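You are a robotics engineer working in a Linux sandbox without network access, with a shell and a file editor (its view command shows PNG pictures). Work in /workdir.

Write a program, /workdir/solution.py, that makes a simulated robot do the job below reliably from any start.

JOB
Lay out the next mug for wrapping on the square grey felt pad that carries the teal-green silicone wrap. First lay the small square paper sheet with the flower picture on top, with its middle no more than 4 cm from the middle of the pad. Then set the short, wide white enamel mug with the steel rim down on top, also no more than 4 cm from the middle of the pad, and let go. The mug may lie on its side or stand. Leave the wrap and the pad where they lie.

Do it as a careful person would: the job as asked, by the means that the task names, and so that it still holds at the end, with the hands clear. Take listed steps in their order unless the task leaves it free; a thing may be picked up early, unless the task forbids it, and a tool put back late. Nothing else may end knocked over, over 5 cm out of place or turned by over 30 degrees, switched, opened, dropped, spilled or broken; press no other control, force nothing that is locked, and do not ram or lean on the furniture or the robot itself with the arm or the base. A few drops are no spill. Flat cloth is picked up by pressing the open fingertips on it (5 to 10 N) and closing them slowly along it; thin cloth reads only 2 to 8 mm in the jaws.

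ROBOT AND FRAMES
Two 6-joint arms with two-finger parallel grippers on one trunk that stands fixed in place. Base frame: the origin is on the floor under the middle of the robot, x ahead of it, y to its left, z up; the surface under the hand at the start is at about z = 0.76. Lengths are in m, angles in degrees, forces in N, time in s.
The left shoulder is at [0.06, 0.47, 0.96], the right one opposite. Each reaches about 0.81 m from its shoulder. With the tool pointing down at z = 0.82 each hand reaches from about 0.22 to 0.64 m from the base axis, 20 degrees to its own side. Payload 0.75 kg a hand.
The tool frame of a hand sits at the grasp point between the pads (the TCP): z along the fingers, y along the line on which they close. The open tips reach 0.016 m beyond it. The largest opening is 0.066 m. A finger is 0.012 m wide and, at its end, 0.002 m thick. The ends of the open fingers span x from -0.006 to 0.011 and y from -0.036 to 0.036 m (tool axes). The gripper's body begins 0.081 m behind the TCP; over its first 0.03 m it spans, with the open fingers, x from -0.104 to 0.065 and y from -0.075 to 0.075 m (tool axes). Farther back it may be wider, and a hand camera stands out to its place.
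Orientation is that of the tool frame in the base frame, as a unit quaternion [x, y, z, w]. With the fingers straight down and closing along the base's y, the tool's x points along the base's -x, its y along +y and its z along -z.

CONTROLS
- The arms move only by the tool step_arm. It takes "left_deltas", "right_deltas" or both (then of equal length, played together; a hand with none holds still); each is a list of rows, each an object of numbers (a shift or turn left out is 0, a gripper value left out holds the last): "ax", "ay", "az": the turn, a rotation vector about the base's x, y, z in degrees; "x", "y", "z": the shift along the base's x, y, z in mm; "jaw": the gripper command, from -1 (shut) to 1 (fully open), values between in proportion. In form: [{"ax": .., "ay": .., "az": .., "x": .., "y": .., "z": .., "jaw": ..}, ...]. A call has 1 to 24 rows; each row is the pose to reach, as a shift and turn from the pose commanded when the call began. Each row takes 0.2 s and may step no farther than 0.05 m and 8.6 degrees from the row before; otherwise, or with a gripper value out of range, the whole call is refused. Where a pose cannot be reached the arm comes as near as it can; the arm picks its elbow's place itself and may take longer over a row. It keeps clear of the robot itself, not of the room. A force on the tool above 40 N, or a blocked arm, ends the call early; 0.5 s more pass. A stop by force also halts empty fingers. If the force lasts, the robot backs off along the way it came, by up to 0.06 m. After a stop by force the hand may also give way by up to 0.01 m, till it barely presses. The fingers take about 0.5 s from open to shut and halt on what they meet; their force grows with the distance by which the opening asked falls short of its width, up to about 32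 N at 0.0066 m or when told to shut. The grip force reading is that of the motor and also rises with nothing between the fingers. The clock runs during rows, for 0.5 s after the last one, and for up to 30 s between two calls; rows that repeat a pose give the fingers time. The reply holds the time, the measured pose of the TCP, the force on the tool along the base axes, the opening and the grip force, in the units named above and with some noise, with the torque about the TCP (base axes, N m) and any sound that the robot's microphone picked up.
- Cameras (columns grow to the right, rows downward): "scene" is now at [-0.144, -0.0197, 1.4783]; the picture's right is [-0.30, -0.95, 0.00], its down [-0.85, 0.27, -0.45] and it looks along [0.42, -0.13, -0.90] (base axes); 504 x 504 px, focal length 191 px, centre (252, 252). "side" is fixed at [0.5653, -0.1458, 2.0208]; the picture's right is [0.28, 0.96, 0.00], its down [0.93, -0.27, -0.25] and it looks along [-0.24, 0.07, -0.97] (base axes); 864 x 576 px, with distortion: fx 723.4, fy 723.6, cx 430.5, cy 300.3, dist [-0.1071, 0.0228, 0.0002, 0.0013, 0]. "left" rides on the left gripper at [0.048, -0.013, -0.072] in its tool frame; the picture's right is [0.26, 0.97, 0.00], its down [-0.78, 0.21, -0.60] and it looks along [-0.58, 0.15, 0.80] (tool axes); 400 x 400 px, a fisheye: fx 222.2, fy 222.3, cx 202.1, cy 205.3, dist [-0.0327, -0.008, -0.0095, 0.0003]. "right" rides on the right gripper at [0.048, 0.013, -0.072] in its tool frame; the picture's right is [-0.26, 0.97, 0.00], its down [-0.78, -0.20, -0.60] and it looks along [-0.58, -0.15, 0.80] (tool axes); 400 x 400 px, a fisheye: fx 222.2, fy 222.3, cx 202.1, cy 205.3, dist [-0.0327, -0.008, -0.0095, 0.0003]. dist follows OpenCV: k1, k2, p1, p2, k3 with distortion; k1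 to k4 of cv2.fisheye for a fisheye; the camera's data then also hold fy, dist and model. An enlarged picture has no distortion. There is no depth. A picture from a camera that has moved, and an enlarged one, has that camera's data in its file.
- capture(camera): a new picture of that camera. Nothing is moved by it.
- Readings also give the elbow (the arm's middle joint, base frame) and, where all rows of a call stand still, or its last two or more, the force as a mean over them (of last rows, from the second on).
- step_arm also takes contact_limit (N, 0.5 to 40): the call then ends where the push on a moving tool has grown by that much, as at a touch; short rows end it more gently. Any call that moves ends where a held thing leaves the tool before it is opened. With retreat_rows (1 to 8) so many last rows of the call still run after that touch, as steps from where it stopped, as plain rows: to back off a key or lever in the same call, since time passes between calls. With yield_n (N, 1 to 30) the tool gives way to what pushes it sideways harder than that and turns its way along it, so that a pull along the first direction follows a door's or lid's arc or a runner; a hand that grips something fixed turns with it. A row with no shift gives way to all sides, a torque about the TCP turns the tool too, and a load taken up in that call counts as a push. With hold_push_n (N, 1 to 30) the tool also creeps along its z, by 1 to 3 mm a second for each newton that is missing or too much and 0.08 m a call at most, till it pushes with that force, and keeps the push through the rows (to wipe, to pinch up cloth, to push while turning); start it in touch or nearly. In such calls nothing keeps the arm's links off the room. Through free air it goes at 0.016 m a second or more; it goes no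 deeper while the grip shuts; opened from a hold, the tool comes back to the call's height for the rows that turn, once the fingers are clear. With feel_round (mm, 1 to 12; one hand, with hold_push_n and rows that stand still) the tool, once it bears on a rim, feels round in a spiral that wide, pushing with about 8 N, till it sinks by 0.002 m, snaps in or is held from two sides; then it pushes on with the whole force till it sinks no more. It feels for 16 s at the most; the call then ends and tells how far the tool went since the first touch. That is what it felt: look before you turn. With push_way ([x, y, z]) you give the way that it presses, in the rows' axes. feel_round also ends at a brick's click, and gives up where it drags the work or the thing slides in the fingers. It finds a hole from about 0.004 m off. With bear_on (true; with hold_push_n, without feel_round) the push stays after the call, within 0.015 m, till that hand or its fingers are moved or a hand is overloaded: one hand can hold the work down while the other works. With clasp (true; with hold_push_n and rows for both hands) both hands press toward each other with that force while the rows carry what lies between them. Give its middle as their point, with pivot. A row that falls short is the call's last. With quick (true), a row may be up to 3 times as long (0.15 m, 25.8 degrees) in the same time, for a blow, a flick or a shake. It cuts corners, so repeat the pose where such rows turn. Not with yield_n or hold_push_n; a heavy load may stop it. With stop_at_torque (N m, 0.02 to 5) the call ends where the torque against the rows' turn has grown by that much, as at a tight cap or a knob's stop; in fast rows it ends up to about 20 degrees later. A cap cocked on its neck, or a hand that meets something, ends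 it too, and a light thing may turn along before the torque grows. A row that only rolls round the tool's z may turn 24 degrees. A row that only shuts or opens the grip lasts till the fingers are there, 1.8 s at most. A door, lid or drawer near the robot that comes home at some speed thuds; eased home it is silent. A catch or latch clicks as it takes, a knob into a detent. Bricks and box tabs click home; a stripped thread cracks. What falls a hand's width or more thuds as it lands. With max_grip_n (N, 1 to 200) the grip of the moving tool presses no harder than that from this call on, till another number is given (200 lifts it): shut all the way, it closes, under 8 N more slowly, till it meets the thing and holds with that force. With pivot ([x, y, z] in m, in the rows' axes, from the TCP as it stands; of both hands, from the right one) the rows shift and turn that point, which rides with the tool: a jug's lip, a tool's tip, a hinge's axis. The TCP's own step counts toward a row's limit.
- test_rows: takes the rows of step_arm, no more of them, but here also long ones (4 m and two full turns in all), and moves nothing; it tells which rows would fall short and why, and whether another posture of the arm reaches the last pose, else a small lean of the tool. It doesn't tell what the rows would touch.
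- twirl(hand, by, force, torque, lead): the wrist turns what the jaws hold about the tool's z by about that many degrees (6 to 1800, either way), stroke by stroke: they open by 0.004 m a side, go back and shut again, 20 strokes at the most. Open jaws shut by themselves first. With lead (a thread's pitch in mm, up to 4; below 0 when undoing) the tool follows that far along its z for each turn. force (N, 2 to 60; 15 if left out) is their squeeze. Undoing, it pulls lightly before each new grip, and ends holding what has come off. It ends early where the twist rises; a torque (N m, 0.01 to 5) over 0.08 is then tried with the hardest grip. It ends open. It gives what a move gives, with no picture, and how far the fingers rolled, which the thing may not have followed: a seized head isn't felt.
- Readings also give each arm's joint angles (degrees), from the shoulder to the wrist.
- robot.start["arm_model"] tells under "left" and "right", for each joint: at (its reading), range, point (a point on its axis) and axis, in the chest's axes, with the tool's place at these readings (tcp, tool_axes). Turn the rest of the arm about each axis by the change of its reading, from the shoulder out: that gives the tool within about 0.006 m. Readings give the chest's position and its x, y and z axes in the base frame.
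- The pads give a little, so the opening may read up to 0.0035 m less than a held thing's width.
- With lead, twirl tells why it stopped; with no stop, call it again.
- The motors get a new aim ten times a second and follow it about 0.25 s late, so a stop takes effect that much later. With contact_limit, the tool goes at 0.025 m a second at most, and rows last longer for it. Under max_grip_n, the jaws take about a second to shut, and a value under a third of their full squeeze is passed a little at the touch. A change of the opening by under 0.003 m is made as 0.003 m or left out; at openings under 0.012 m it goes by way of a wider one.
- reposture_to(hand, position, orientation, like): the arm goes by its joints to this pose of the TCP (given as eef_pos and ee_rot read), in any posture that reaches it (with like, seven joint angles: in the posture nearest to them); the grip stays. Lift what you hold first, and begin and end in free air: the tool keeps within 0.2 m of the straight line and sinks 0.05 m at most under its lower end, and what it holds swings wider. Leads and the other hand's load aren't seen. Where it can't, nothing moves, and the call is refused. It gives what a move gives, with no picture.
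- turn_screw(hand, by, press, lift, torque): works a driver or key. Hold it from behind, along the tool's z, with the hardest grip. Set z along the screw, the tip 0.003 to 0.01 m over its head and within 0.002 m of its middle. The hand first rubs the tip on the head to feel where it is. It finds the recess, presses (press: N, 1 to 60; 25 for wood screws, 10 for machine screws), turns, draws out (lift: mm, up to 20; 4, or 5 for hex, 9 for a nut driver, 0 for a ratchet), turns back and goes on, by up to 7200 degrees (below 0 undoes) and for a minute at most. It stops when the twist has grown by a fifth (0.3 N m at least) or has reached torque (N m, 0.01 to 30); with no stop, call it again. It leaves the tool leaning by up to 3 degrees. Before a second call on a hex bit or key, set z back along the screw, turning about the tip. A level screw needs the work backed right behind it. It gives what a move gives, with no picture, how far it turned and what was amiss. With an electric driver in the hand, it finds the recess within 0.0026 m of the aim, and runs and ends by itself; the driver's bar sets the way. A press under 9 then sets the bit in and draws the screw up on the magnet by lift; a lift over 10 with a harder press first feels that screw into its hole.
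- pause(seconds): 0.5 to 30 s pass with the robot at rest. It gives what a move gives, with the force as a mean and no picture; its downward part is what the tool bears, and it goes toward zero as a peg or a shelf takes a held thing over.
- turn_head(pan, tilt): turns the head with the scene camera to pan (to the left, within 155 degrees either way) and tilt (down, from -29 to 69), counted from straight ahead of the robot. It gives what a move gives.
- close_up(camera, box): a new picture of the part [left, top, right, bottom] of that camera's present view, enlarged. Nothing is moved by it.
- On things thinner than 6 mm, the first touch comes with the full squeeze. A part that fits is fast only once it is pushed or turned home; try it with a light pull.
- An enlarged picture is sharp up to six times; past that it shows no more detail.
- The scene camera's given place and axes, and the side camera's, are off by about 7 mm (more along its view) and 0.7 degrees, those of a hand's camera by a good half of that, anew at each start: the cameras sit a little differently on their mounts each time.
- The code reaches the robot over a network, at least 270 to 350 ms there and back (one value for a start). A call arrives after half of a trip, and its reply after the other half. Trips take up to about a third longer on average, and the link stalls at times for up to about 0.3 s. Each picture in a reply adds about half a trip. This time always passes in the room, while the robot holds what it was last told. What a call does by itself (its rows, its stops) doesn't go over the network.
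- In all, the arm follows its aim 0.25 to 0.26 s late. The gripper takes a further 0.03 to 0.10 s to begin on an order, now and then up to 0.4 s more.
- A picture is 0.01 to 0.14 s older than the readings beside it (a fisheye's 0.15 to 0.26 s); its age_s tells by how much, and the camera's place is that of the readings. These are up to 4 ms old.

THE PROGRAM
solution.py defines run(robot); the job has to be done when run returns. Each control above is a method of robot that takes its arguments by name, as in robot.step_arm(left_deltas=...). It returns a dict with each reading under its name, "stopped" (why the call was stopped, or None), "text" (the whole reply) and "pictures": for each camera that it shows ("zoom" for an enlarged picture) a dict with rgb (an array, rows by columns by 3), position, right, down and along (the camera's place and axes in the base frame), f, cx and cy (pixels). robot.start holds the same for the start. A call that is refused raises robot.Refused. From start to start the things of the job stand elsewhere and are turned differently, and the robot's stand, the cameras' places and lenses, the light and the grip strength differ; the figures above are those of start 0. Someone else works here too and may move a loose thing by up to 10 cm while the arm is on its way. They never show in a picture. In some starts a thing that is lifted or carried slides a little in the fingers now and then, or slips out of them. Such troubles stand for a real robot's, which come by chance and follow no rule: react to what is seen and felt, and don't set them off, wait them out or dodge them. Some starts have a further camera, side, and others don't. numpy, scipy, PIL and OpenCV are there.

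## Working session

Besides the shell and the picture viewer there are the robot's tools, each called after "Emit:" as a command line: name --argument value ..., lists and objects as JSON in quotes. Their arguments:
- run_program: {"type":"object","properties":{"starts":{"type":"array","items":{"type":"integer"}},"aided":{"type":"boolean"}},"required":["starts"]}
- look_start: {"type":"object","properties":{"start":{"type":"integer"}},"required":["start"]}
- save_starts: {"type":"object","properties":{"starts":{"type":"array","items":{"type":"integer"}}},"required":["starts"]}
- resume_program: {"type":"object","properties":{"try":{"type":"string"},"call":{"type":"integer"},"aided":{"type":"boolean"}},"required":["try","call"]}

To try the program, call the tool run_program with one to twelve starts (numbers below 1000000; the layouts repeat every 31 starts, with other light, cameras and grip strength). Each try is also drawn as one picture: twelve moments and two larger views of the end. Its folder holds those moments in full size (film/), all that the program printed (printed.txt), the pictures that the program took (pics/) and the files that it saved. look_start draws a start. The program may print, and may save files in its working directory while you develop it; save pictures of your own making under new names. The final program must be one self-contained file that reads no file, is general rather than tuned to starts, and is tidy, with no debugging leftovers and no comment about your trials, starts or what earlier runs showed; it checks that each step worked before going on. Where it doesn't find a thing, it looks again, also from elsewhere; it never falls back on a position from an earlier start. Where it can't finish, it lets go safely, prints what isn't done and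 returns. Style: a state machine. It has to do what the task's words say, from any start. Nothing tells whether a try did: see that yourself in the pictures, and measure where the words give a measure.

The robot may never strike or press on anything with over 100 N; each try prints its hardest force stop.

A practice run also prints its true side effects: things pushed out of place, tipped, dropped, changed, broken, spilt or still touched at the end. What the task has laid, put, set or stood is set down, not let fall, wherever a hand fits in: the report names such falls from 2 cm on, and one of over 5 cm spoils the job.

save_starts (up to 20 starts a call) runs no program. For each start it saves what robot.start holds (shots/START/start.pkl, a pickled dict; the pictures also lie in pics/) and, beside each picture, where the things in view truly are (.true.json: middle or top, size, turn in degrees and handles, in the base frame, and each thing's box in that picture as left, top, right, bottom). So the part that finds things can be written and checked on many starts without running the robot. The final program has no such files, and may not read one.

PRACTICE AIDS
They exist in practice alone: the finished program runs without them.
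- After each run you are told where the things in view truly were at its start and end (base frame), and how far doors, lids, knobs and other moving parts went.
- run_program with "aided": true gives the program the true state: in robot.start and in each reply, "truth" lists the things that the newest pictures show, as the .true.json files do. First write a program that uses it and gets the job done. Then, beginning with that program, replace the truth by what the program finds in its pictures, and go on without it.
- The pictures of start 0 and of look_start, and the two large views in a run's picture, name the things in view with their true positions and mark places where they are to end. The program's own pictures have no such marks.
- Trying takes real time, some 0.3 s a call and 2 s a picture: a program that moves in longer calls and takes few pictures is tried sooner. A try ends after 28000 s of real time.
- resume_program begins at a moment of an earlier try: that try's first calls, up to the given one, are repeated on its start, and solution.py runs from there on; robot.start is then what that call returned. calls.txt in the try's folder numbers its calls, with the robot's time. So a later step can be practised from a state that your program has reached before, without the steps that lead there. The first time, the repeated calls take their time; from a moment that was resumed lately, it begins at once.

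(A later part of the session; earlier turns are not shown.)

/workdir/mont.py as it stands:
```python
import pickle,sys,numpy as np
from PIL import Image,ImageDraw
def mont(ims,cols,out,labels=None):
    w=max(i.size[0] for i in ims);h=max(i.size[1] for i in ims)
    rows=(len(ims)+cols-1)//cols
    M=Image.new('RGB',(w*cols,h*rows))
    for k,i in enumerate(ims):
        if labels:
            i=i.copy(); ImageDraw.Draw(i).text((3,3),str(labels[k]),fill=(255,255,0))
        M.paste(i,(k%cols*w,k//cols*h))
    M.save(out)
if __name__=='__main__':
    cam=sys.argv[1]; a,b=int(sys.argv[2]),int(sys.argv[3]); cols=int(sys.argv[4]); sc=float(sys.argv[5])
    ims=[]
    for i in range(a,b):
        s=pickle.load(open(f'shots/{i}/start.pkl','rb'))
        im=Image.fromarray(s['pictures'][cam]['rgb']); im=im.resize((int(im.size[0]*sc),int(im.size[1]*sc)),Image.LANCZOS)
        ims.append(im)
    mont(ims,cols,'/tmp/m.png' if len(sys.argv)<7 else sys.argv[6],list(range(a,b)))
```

View /tmp/a.png

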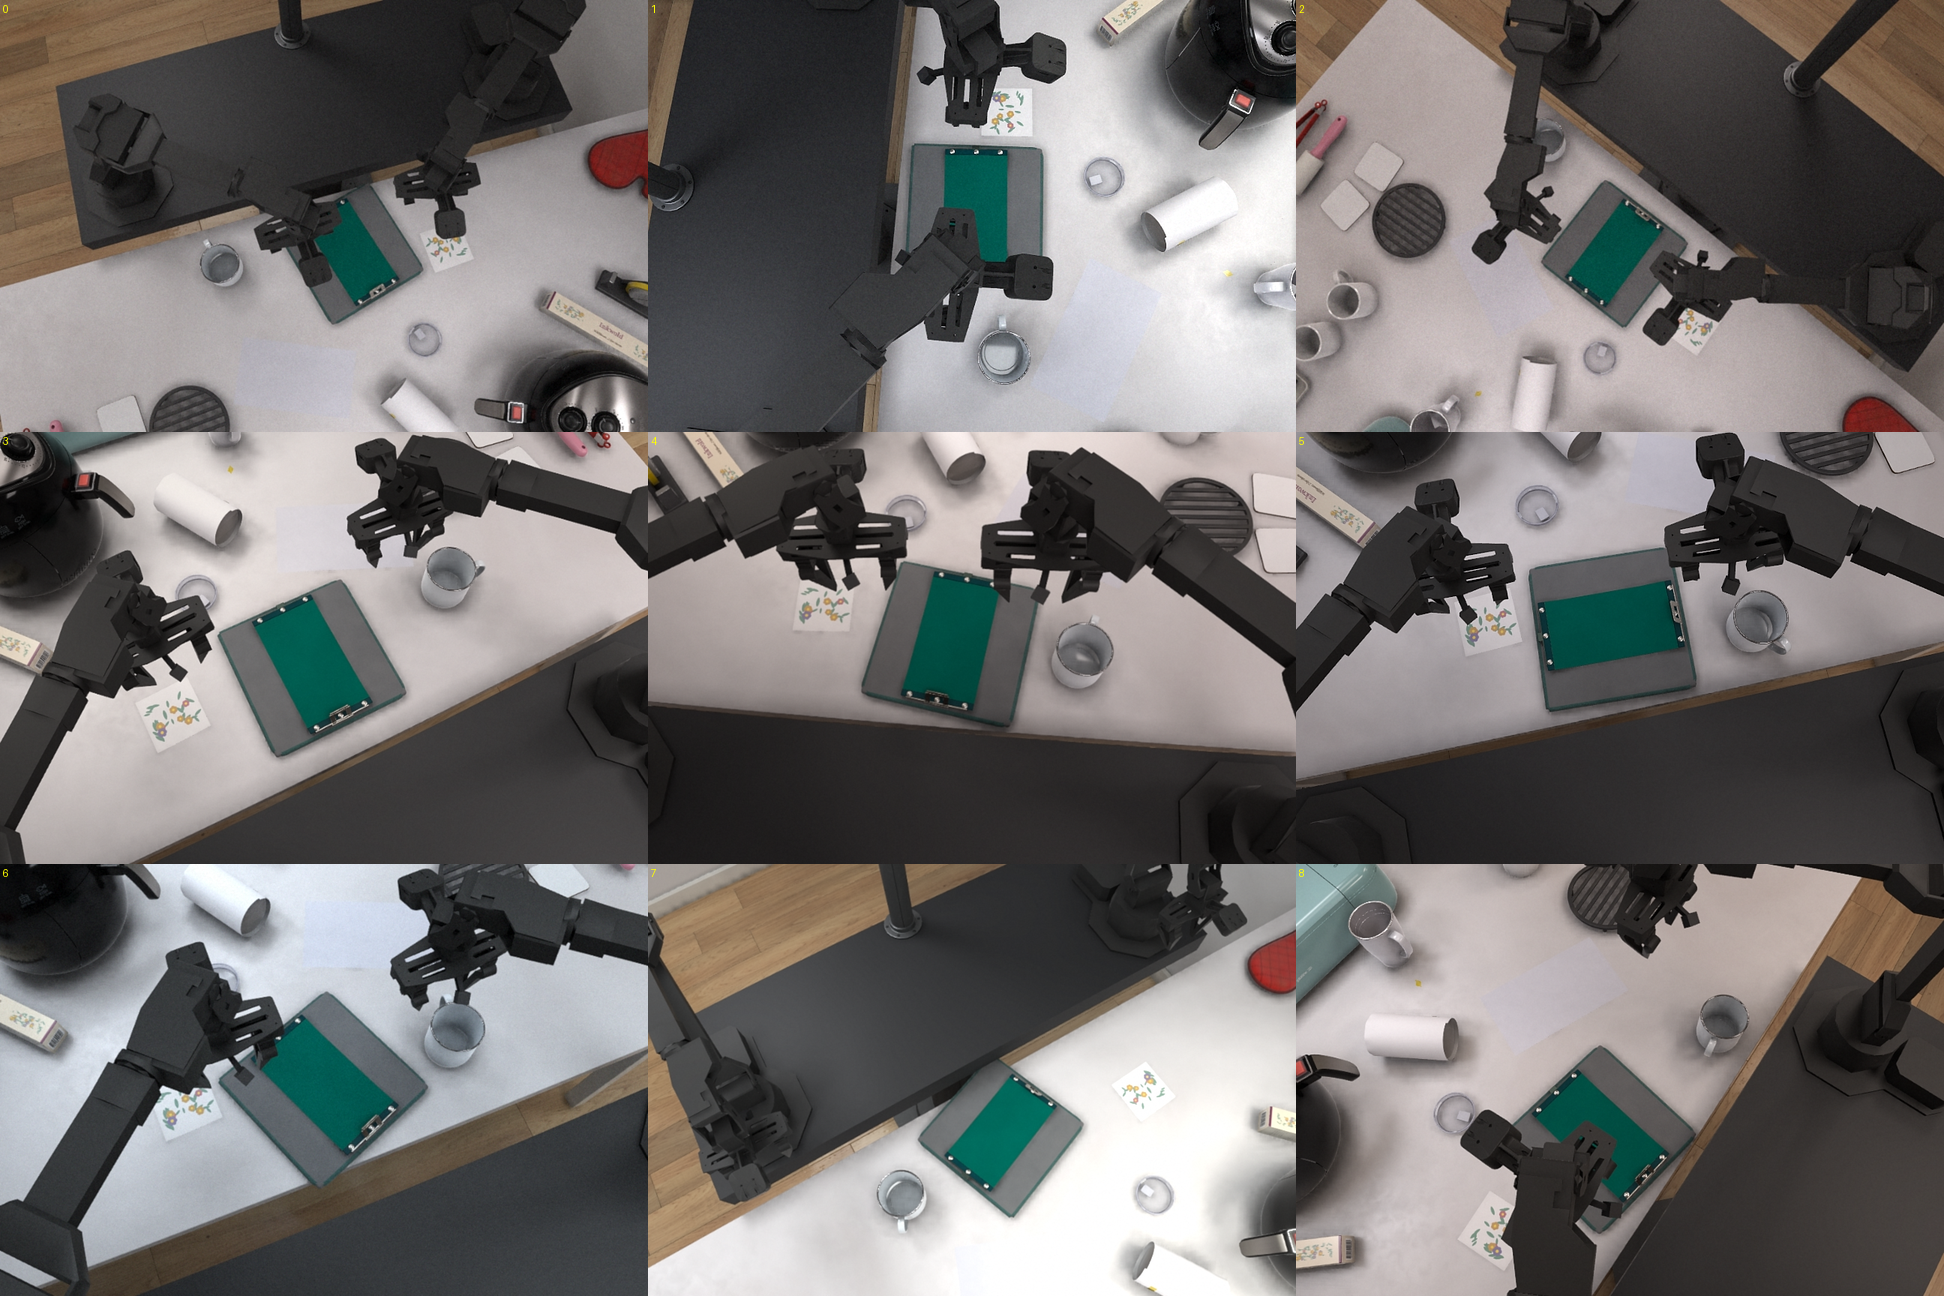

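View /tmp/b.png

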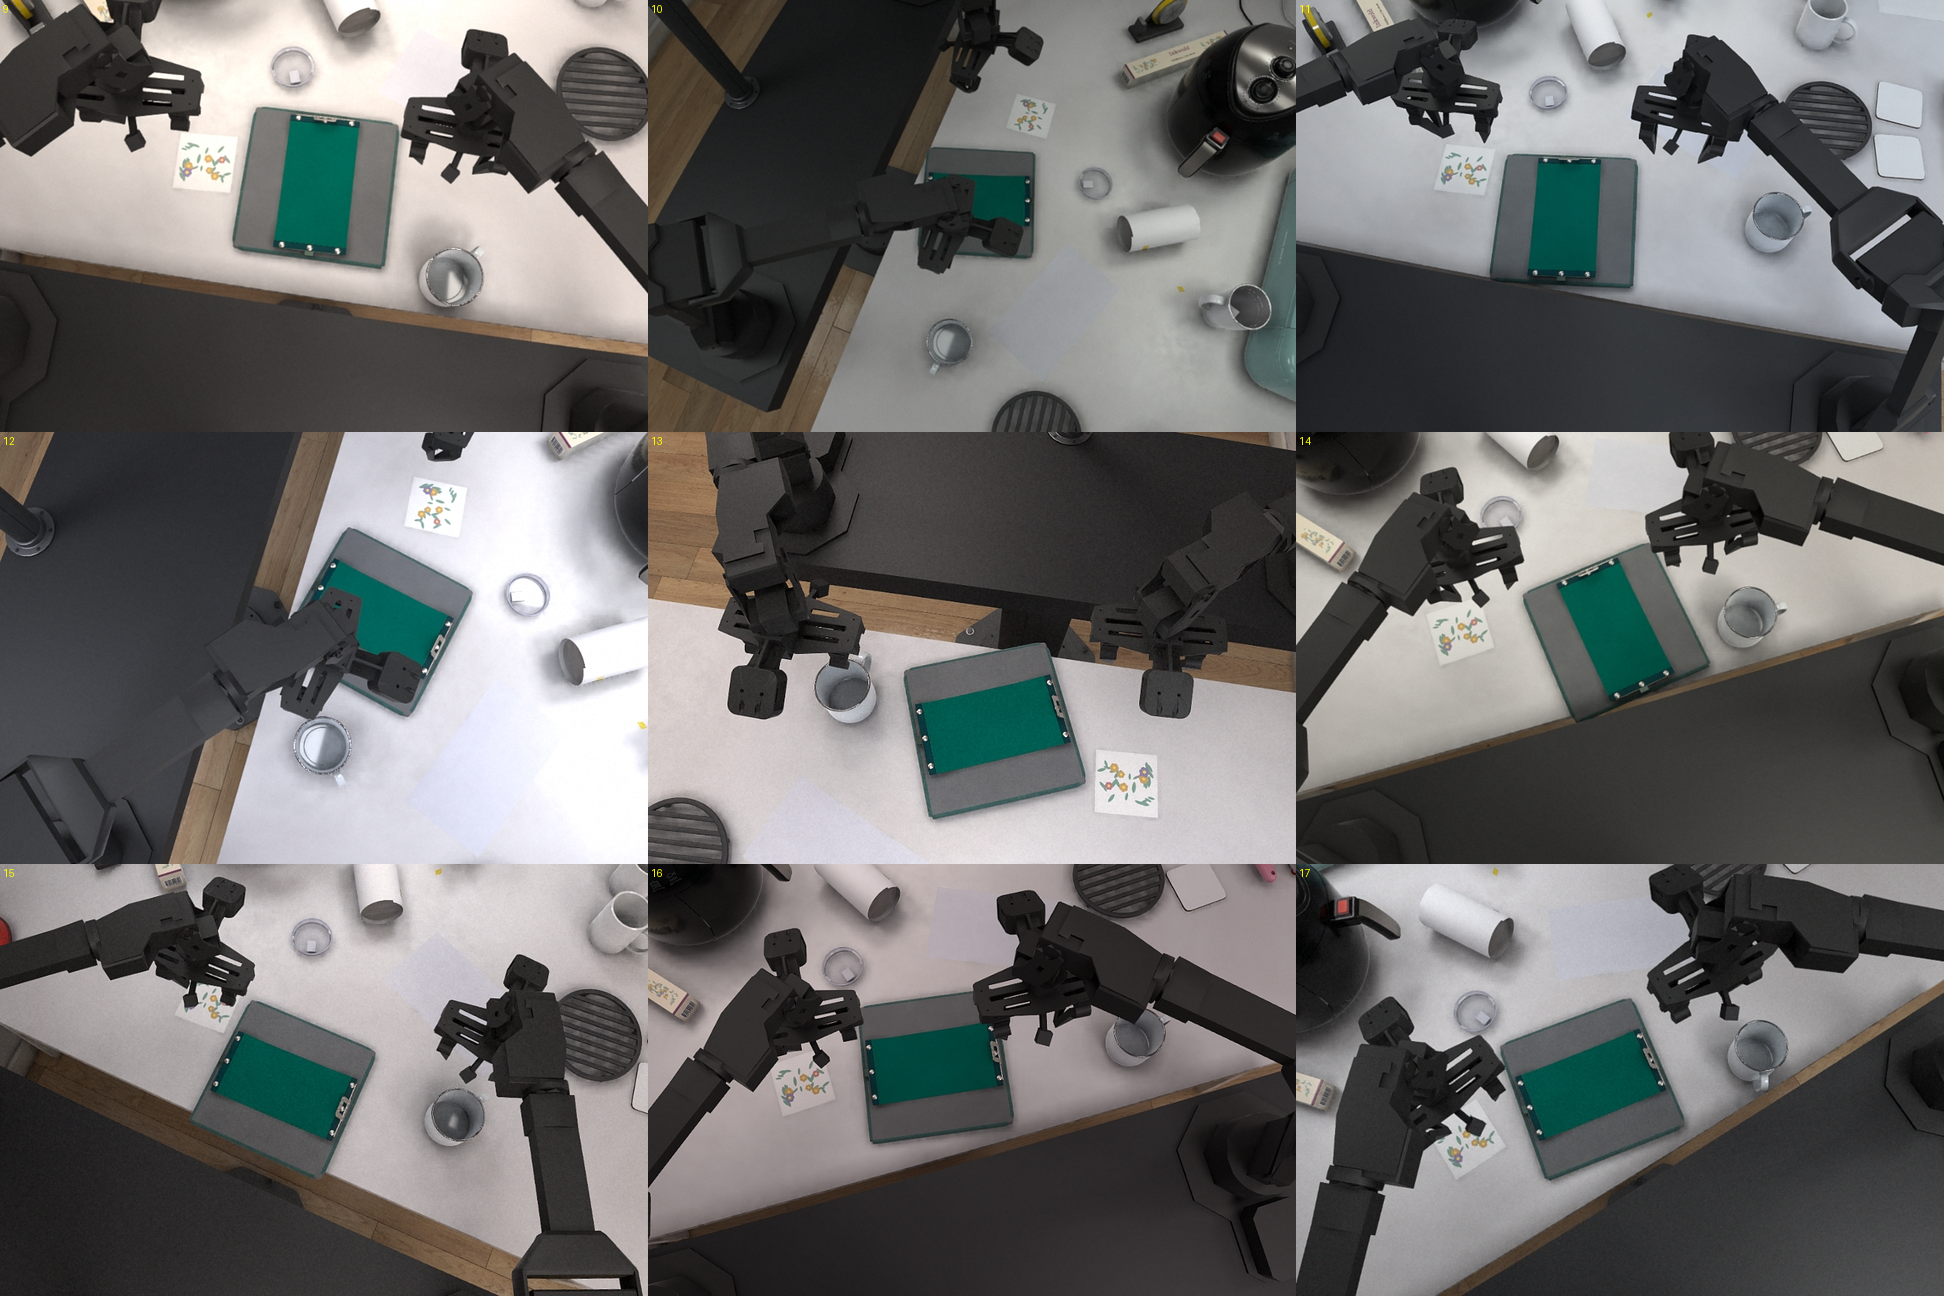

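```bash
cd /workdir; python3 mont.py scene 0 12 4 0.95 /tmp/a.png; python3 mont.py left 0 12 4 1 /tmp/b.png
```

```text
(no output)
```

View /tmp/a.png

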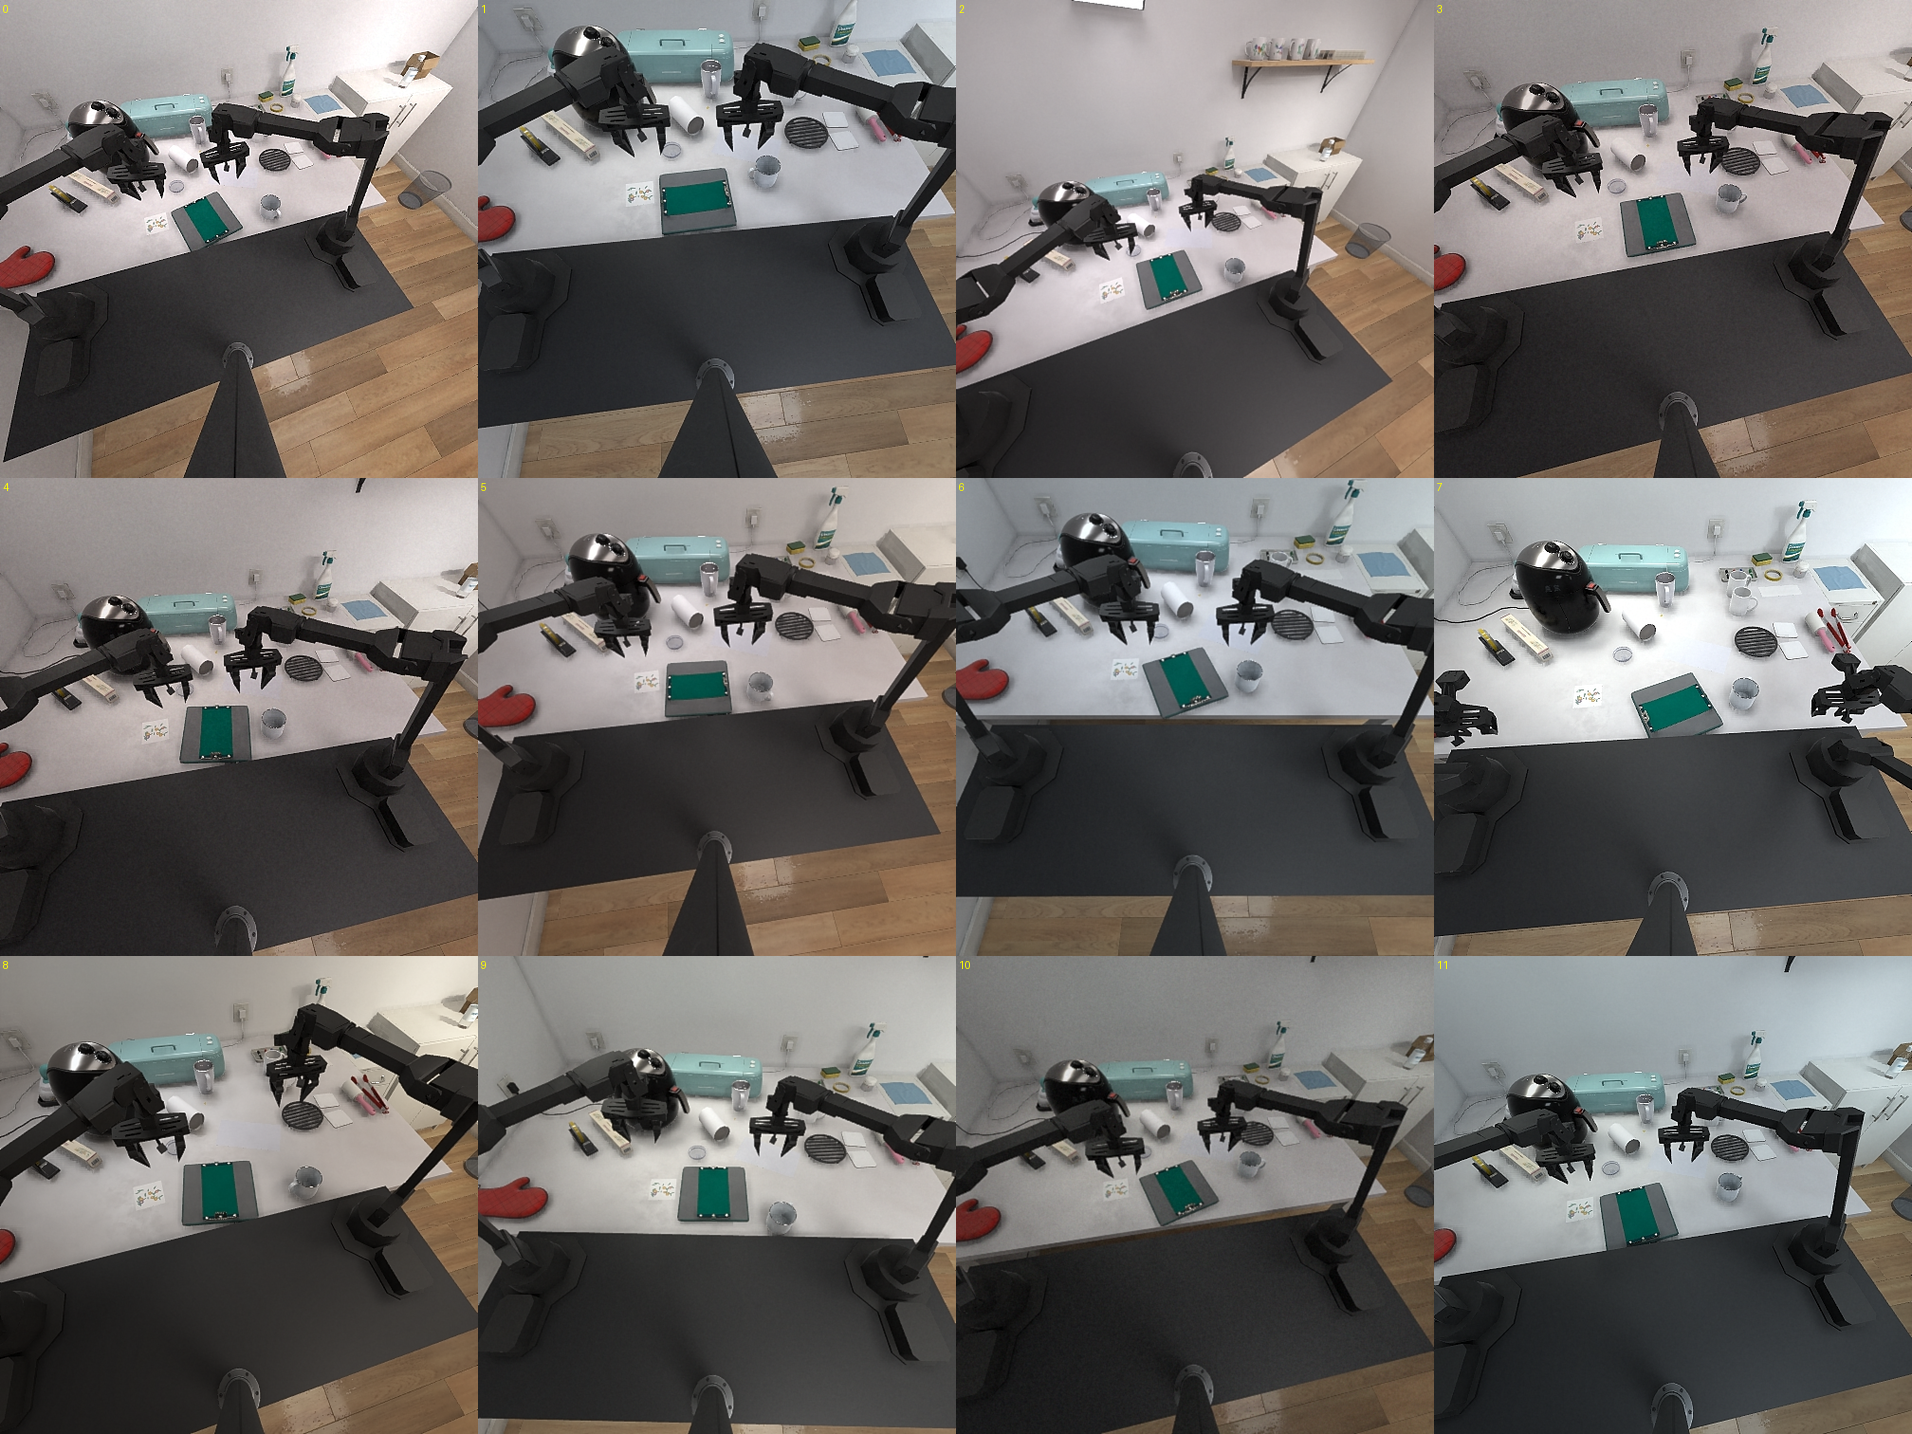

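View /tmp/b.png

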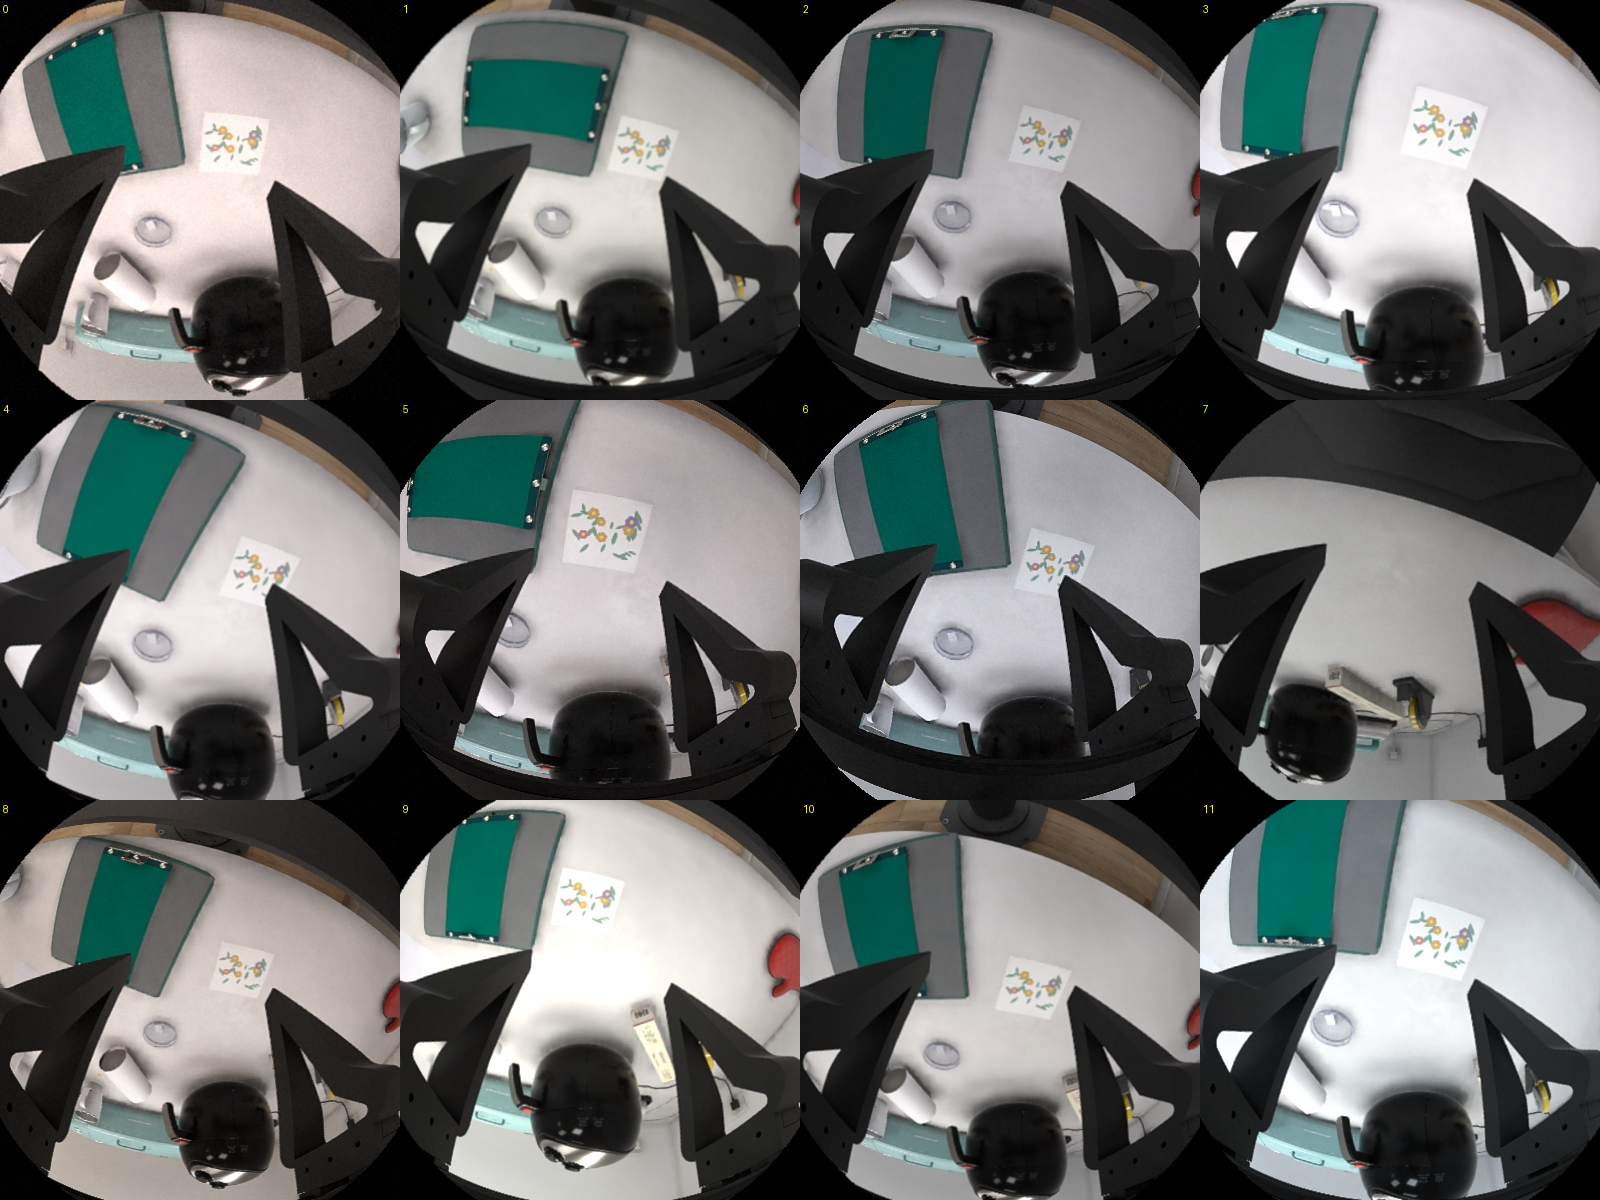

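```bash
cd /workdir; python3 - <<'E'
import pickle,numpy as np
for i in range(40):
    s=pickle.load(open(f'shots/{i}/start.pkl','rb'))
    p=s['pictures']
    print(i,s['left_eef_pos'],s['left_ee_rot'],s['right_eef_pos'],s['left_opening'],'sc',p['scene']['position'],p['scene']['f'],'L',p['left']['f'])
s=pickle.load(open(f'shots/7/start.pkl','rb'));print(s['text'])
import json,glob
names={}
for f in glob.glob('shots/*/pics/*scene.true.json'):
    for t in json.load(open(f))['things']:
        names.setdefault(t['name'],[]).append(t['centre'])
for n,v in names.items():
    v=np.array(v);print(n,len(v),v.min(0),v.max(0))
E
```

```text
0 [0.3258, 0.1385, 1.0157] [0.001, 1.0, 0.004, -0.004] [0.3321, -0.1223, 1.0104] 0.066 sc [-0.144  -0.0197  1.4783] 191.1 L 222.2
1 [0.3334, 0.1194, 1.0259] [0.0, 1.0, 0.005, -0.003] [0.3267, -0.1362, 1.0234] 0.0659 sc [-0.1424 -0.0073  1.4774] 254.7 L 222.2
2 [0.3495, 0.0594, 1.0232] [0.0, 1.0, 0.006, -0.004] [0.4282, -0.2547, 0.9839] 0.066 sc [-0.1259 -0.0309  1.5028] 197.1 L 222.2
3 [0.3885, 0.1555, 0.9777] [0.0, 1.0, 0.004, -0.004] [0.4219, -0.2107, 0.9576] 0.066 sc [-0.136 -0.014  1.484] 245.1 L 222.2
4 [0.341, 0.0938, 0.9861] [0.001, 1.0, 0.004, -0.004] [0.3259, -0.1389, 1.0179] 0.066 sc [-0.1294 -0.0149  1.4917] 238.9 L 222.2
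5 [0.372, 0.1905, 0.957] [0.001, 1.0, 0.004, -0.004] [0.3261, -0.1377, 1.0098] 0.066 sc [-0.1425 -0.0077  1.4772] 221.6 L 222.2
6 [0.3865, 0.1602, 0.9718] [0.001, 1.0, 0.004, -0.003] [0.3932, -0.1412, 0.9624] 0.066 sc [-1.3930e-01  8.0000e-04  1.4797e+00] 249.7 L 222.2
7 [0.1881, 0.4698, 0.9143] [-0.001, 0.995, -0.001, 0.1] [0.1872, -0.4703, 0.9139] 0.066 sc [-0.1358 -0.0041  1.4831] 256.5 L 222.2
8 [0.2853, 0.0509, 1.0511] [0.0, 1.0, 0.006, -0.004] [0.4046, -0.3205, 1.0577] 0.0659 sc [-0.1356 -0.0192  1.4857] 260.8 L 222.2
9 [0.3613, 0.2115, 1.0524] [0.0, 1.0, 0.004, -0.003] [0.3873, -0.1579, 0.9855] 0.066 sc [-0.1296  0.002   1.4898] 245.3 L 222.2
10 [0.3336, 0.1188, 0.9905] [0.001, 1.0, 0.005, -0.003] [0.3997, -0.1909, 0.9739] 0.0659 sc [-0.1321 -0.0132  1.4881] 228.9 L 222.2
11 [0.3697, 0.1951, 0.9709] [0.001, 1.0, 0.003, -0.004] [0.3953, -0.1359, 0.9742] 0.066 sc [-0.1294 -0.0135  1.4913] 233.1 L 222.2
12 [0.416, 0.2604, 0.967] [0.0, 1.0, 0.003, -0.004] [0.3358, -0.1113, 0.9758] 0.0661 sc [-0.1181  0.0026  1.5065] 190.1 L 222.2
13 [0.337, 0.109, 0.9883] [0.0, 1.0, 0.005, -0.004] [0.4135, -0.2931, 1.0221] 0.066 sc [-0.1234 -0.0081  1.4984] 197.9 L 222.2
14 [0.3798, 0.1759, 0.9741] [0.001, 1.0, 0.003, -0.004] [0.3296, -0.1284, 1.0015] 0.066 sc [-0.1396 -0.0066  1.4798] 234.4 L 222.2
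15 [0.4064, 0.0972, 0.9538] [0.0, 1.0, 0.006, -0.004] [0.4585, -0.2994, 0.9647] 0.066 sc [-0.1395 -0.0069  1.4798] 237.0 L 222.2
16 [0.3983, 0.126, 0.9642] [0.002, 1.0, 0.004, -0.004] [0.3161, -0.1606, 1.0406] 0.0661 sc [-0.1467 -0.0203  1.4762] 198.0 L 222.2
17 [0.3646, 0.2052, 1.0241] [0.001, 1.0, 0.003, -0.003] [0.3319, -0.1237, 1.0483] 0.066 sc [-0.1224  0.0023  1.4993] 230.8 L 222.2
18 [0.3362, 0.11, 0.9841] [0.001, 1.0, 0.005, -0.003] [0.5004, -0.4706, 0.9787] 0.0659 sc [-0.1446 -0.0114  1.4761] 245.7 L 222.2
19 [0.3428, 0.0887, 1.0184] [0.001, 1.0, 0.005, -0.004] [0.4348, -0.2299, 0.9671] 0.066 sc [-0.1319 -0.0101  1.4878] 219.5 L 222.2
20 [0.3496, 0.0572, 1.0189] [0.001, 1.0, 0.004, -0.004] [0.3637, -0.2058, 1.0553] 0.066 sc [-0.126  -0.0246  1.4994] 228.1 L 222.2
21 [0.3911, 0.1475, 0.9609] [0.0, 1.0, 0.006, -0.005] [0.3251, -0.1404, 1.0587] 0.066 sc [-0.1392 -0.0105  1.4804] 240.0 L 222.2
22 [0.3705, 0.1953, 1.0125] [-0.001, 1.0, 0.004, -0.003] [0.3955, -0.1343, 0.9621] 0.066 sc [-0.1243 -0.0131  1.4979] 220.4 L 222.2
23 [0.3381, 0.1052, 1.0247] [0.001, 1.0, 0.007, -0.004] [0.4006, -0.235, 0.9862] 0.066 sc [-0.1334 -0.0181  1.4878] 192.1 L 222.2
24 [0.3398, 0.0985, 0.9964] [0.001, 1.0, 0.005, -0.004] [0.3795, -0.2646, 0.9523] 0.066 sc [-0.1301 -0.0149  1.4907] 250.8 L 222.2
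25 [0.3405, 0.0979, 1.0287] [0.0, 1.0, 0.005, -0.004] [0.3568, -0.218, 0.9522] 0.0659 sc [-0.1269 -0.0135  1.4945] 255.4 L 222.2
26 [0.3321, 0.1233, 0.9947] [0.001, 1.0, 0.006, -0.003] [0.372, -0.27, 0.9854] 0.066 sc [-0.1281 -0.0021  1.4915] 197.4 L 222.2
27 [0.3603, 0.2124, 1.0339] [0.001, 1.0, 0.003, -0.004] [0.2779, -0.0833, 1.0598] 0.066 sc [-0.1277 -0.0133  1.4934] 226.2 L 222.2
28 [0.3193, 0.1545, 1.0477] [0.001, 1.0, 0.005, -0.004] [0.3796, -0.1754, 0.9891] 0.066 sc [-0.1292 -0.002   1.4902] 247.8 L 222.2
29 [0.4052, 0.101, 0.9593] [0.001, 1.0, 0.006, -0.005] [0.4003, -0.2867, 1.0402] 0.066 sc [-0.1247 -0.015   1.4979] 222.6 L 222.2
30 [0.3776, 0.1802, 0.9883] [0.001, 1.0, 0.004, -0.004] [0.3722, -0.1913, 0.9923] 0.066 sc [-0.1298 -0.0015  1.4894] 207.3 L 222.2
31 [0.3871, 0.1581, 0.9828] [0.001, 1.0, 0.004, -0.005] [0.3814, -0.1714, 0.96] 0.0661 sc [-0.1315 -0.0171  1.4897] 220.7 L 222.2
32 [0.4177, 0.2299, 0.9771] [0.001, 1.0, 0.003, -0.003] [0.3999, -0.1211, 0.9658] 0.0661 sc [-0.1334 -0.0031  1.4855] 261.4 L 222.2
33 [0.2851, 0.0535, 1.0447] [0.0, 1.0, 0.005, -0.003] [0.351, -0.2272, 1.046] 0.0659 sc [-0.1266 -0.0167  1.4957] 231.3 L 222.2
34 [0.3285, 0.1332, 1.0486] [0.0, 1.0, 0.005, -0.003] [0.3157, -0.1606, 1.0586] 0.066 sc [-0.1222 -0.0184  1.5027] 215.4 L 222.2
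35 [0.3354, 0.114, 1.0145] [0.001, 1.0, 0.004, -0.004] [0.4098, -0.2182, 1.0034] 0.0661 sc [-0.1245  0.0033  1.4964] 242.8 L 222.2
36 [0.3643, 0.2052, 0.9522] [0.001, 1.0, 0.005, -0.004] [0.379, -0.176, 0.9953] 0.0661 sc [-0.1219  0.0038  1.5002] 189.8 L 222.2
37 [0.366, 0.2021, 0.9586] [0.001, 1.0, 0.003, -0.004] [0.3244, -0.1424, 0.9964] 0.066 sc [-0.135   0.0019  1.4838] 255.1 L 222.2
38 [0.1876, 0.4697, 0.9143] [-0.001, 0.995, -0.001, 0.1] [0.1873, -0.4702, 0.9141] 0.066 sc [-0.1463  0.0016  1.4739] 194.5 L 222.2
39 [0.3474, 0.0673, 1.0338] [0.001, 1.0, 0.006, -0.004] [0.3551, -0.2212, 1.0138] 0.066 sc [-0.1213 -0.009   1.5017] 205.4 L 222.2
t: 0.0
left_eef_pos: [0.1881, 0.4698, 0.9143]
left_ee_rot: [-0.001, 0.995, -0.001, 0.1]
left_ft_force: [0.0, 1.4, 0.1]
left_wrist_torque: [0.0, 0.09, -0.01]
left_opening: 0.066
left_finger_force: 0.1
left_joint angles: [-0.1, -52.2, 0.0, 157.9, 0.2, 62.9, -0.2]
left_elbow: [-0.1411, 0.47, 1.1909]
right_eef_pos: [0.1872, -0.4703, 0.9139]
right_ee_rot: [-0.002, 0.995, -0.002, 0.097]
right_ft_force: [0.9, -0.1, 0.1]
right_wrist_torque: [0.02, 0.04, 0.04]
right_opening: 0.066
right_finger_force: 0.1
right_joint angles: [0.0, -52.0, 0.0, 157.8, -0.1, 63.2, -0.2]
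right_elbow: [-0.1402, -0.4701, 1.1918]
chest position: [-0.0001, 0.0002, 0.96]
chest axes: [[1.0, 0.0, 0.0], [0.0, 1.0, 0.0], [0.0, 0.0, 1.0]]
head pan, tilt: [-3.3, 59.5]
coaster transfer sheet 40 [0.4   0.16  0.761] [0.45  0.26  0.761]
pressing pad 40 [ 0.309 -0.089  0.766] [0.438 0.044 0.766]
enamel mug 40 [ 0.252 -0.412  0.799] [ 0.455 -0.197  0.799]
teal silicone wrap 38 [ 0.309 -0.089  0.774] [0.438 0.044 0.774]
teal silicone wrap hook bar 40 [ 0.212 -0.172  0.776] [0.552 0.144 0.776]
butcher paper sheet 37 [ 0.59  -0.266  0.76 ] [ 0.64  -0.166  0.76 ]
teal silicone wrap hasp 38 [ 0.24  -0.172  0.786] [0.507 0.134 0.786]
teal silicone wrap latch bar 38 [ 0.238 -0.172  0.776] [0.507 0.135 0.776]
tumbler lid 38 [0.592 0.038 0.768] [0.642 0.138 0.768]
trivet 18 [ 0.63  -0.52   0.769] [ 0.68  -0.42   0.769]
button guard 22 [0.77  0.13  0.956] [0.82  0.23  0.956]
basket release button 25 [0.771 0.131 0.95 ] [0.821 0.231 0.95 ]
steel tumbler 18 [ 0.739 -0.031  0.802] [0.789 0.069 0.802]
tumbler transfer paper 13 [ 0.745 -0.034  0.806] [0.795 0.066 0.806]
air fryer timer dial 13 [0.797 0.192 1.045] [0.847 0.292 1.045]
air fryer drawer 6 [0.803 0.206 0.864] [0.803 0.256 0.864]
seam tape 3 [ 0.725 -0.086  0.806] [ 0.775 -0.035  0.806]
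oven glove 2 [0.342 0.821 0.774] [0.342 0.821 0.774]
coaster blank 4 [ 0.58  -0.674  0.762] [ 0.705 -0.57   0.762]
blank mug 1 [ 0.842 -0.508  0.808] [ 0.842 -0.508  0.808]
lint roller 1 [ 0.65  -0.805  0.786] [ 0.65  -0.805  0.786]
air fryer temperature dial 1 [0.819 0.289 1.066] [0.819 0.289 1.066]
```

```bash
cd /workdir; cat > base.py <<'E'
import numpy as np, cv2, pickle
from scipy.spatial.transform import Rotation as Rot
from PIL import Image
DOWN=Rot.from_quat([0,1,0,0])
def down(yaw=0): return Rot.from_euler('z',yaw,degrees=True)*DOWN
class B:
    def __init__(s,robot):
        s.r=robot; s.st=robot.start; s.truth={}; s.note(robot.start); s.n=0
    def note(s,r):
        if 'left_eef_pos' in r: s.st=r
        tr=r.get('truth')
        if tr:
            if isinstance(tr,dict): tr=tr.get('things',tr)
            for t in tr: s.truth[t['name']]=t
        return r
    def pos(s,h): return np.array(s.st[h+'_eef_pos'])
    def rot(s,h): return Rot.from_quat(s.st[h+'_ee_rot'])
    def log(s,h,tag=''):
        st=s.st
        print(tag,'t',st['t'],'p',st[h+'_eef_pos'],'rv',np.round((s.rot(h)*DOWN.inv()).as_rotvec(degrees=True),1),'F',st[h+'_ft_force'],'T',st[h+'_wrist_torque'],'op',st[h+'_opening'],st[h+'_finger_force'],'stop',st['stopped'])
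    def rows(s,h,rows,**k):
        return s.note(s.r.step_arm(**{h+'_deltas':rows},**k))
    def rel(s,h,d,rv=(0,0,0),jaw=None,step=0.035,astep=7,hold=0,**k):
        d=np.array(d,float);rv=np.array(rv,float)
        n=max(1,int(np.ceil(max(np.linalg.norm(d)/step,np.linalg.norm(rv)/astep))))
        m=int(np.ceil(n/(24-hold)))
        n=int(np.ceil(n/m))
        for j in range(m):
            rows=[]
            for i in list(range(1,n+1))+[n]*hold:
                a=d/m*i/n*1000;b=rv/m*i/n
                row=dict(x=a[0],y=a[1],z=a[2],ax=b[0],ay=b[1],az=b[2])
                if jaw is not None: row['jaw']=jaw
                rows.append({q:float(v) for q,v in row.items()})
            r=s.rows(h,rows,**k)
            if r['stopped']: break
        return r
    def go(s,h,p,R=None,it=2,**k):
        for _ in range(it):
            rv=(0,0,0) if R is None else (R*s.rot(h).inv()).as_rotvec(degrees=True)
            r=s.rel(h,np.array(p)-s.pos(h),rv,**k)
            s.log(h,'go')
            if r['stopped']: break
        return r
    def save(s,pic,name):
        s.n+=1
        Image.fromarray(pic['rgb']).save(f'x{s.n:02d}_{name}.png')
        pickle.dump((pic,{k:v for k,v in s.st.items() if k!='pictures'},dict(s.truth)),open(f'x{s.n:02d}_{name}.pkl','wb'))
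    def cap(s,c,name=''):
        r=s.note(s.r.capture(camera=c)); p=r['pictures'][c]; s.save(p,c+name); return p
    def zoom(s,c,P,half,name=''):
        cam=s.cams[c]
        uv=project(cam,np.array([P]))[0]; z=np.dot(np.array(P)-cam['position'],cam['along'])
        h=half*cam['f']/z
        H,W=cam['rgb'].shape[:2]
        box=[int(max(0,uv[0]-h)),int(max(0,uv[1]-h)),int(min(W,uv[0]+h)),int(min(H,uv[1]+h))]
        r=s.note(s.r.close_up(camera=c,box=box)); p=r['pictures']['zoom']; s.save(p,'z'+c+name); return p
def project(cam,P):
    d=np.asarray(P,float)-cam['position']
    x,y,z=d@cam['right'],d@cam['down'],d@cam['along']
    if cam.get('model')=='fisheye':
        r=np.hypot(x,y);th=np.arctan2(r,z);k=cam['dist']
        td=th*(1+k[0]*th**2+k[1]*th**4+k[2]*th**6+k[3]*th**8);sc=td/np.maximum(r,1e-9)
        u,v=x*sc,y*sc
    else:
        u,v=x/z,y/z
        if cam.get('model')=='radial':
            k=cam['dist'];r2=u*u+v*v;g=1+k[0]*r2+k[1]*r2*r2;u,v=u*g,v*g
    return np.stack([cam['cx']+cam['f']*u,cam['cy']+cam.get('fy',cam['f'])*v],-1)
E
cat > e1.py <<'E'
def run(robot):
    b=B(robot); b.cams=dict(robot.start['pictures'])
    print(type(robot.start['truth']), list(b.truth))
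    S=np.array(b.truth['coaster transfer sheet']['centre']); P=np.array(b.truth['pressing pad']['centre'])
    h='left'
    b.zoom('scene',P,0.45,'all')
    b.go(h,S+[0,0,0.12],down(0))
    b.cap('left')
    b.go(h,S+[0,0,0.04],down(0))
    b.cap('left'); b.zoom('scene',S,0.12)
    r=b.rel(h,[0,0,-0.045],step=0.004,contact_limit=5); b.log(h,'touch'); print(r['text']); print(list(r['pictures']))
    b.cap('left'); b.zoom('scene',S,0.12)
    r=b.rows(h,[dict(jaw=1)]*6,hold_push_n=7); b.log(h,'push'); print(r['text'])
    b.cap('left'); b.zoom('scene',S,0.12)
    r=b.rows(h,[dict(jaw=float(j)) for j in np.linspace(0.9,-1,16)]+[dict(jaw=-1)]*2,hold_push_n=7); b.log(h,'pinch'); print(r['text'])
    b.cap('left'); b.zoom('scene',S,0.12); print(b.truth['coaster transfer sheet'])
    b.rel(h,[0,0,0.08],step=0.01); b.log(h,'lift')
    b.cap('left'); b.zoom('scene',S+[0,0,0.04],0.12); print(b.truth['coaster transfer sheet'])
    b.go(h,[P[0],P[1],0.86],down(0),step=0.02)
    b.cap('left'); b.zoom('scene',P+[0,0,0.04],0.15); print(b.truth['coaster transfer sheet'])
    r=b.rel(h,[0,0,-0.08],step=0.005,contact_limit=4); b.log(h,'touch')
    b.cap('left'); b.zoom('scene',P,0.15); print(b.truth['coaster transfer sheet'])
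    b.rel(h,[0,0,0.005]);
    r=b.rows(h,[dict(jaw=float(j)) for j in np.linspace(-0.9,1,10)]); b.log(h,'open')
    b.cap('left'); b.zoom('scene',P,0.15); print(b.truth['coaster transfer sheet'])
    b.rel(h,[0,0,0.15],step=0.02)
    b.cap('left'); b.zoom('scene',P,0.15); print(b.truth['coaster transfer sheet'])
E
cat base.py e1.py > solution.py
```

```text
(no output)
```

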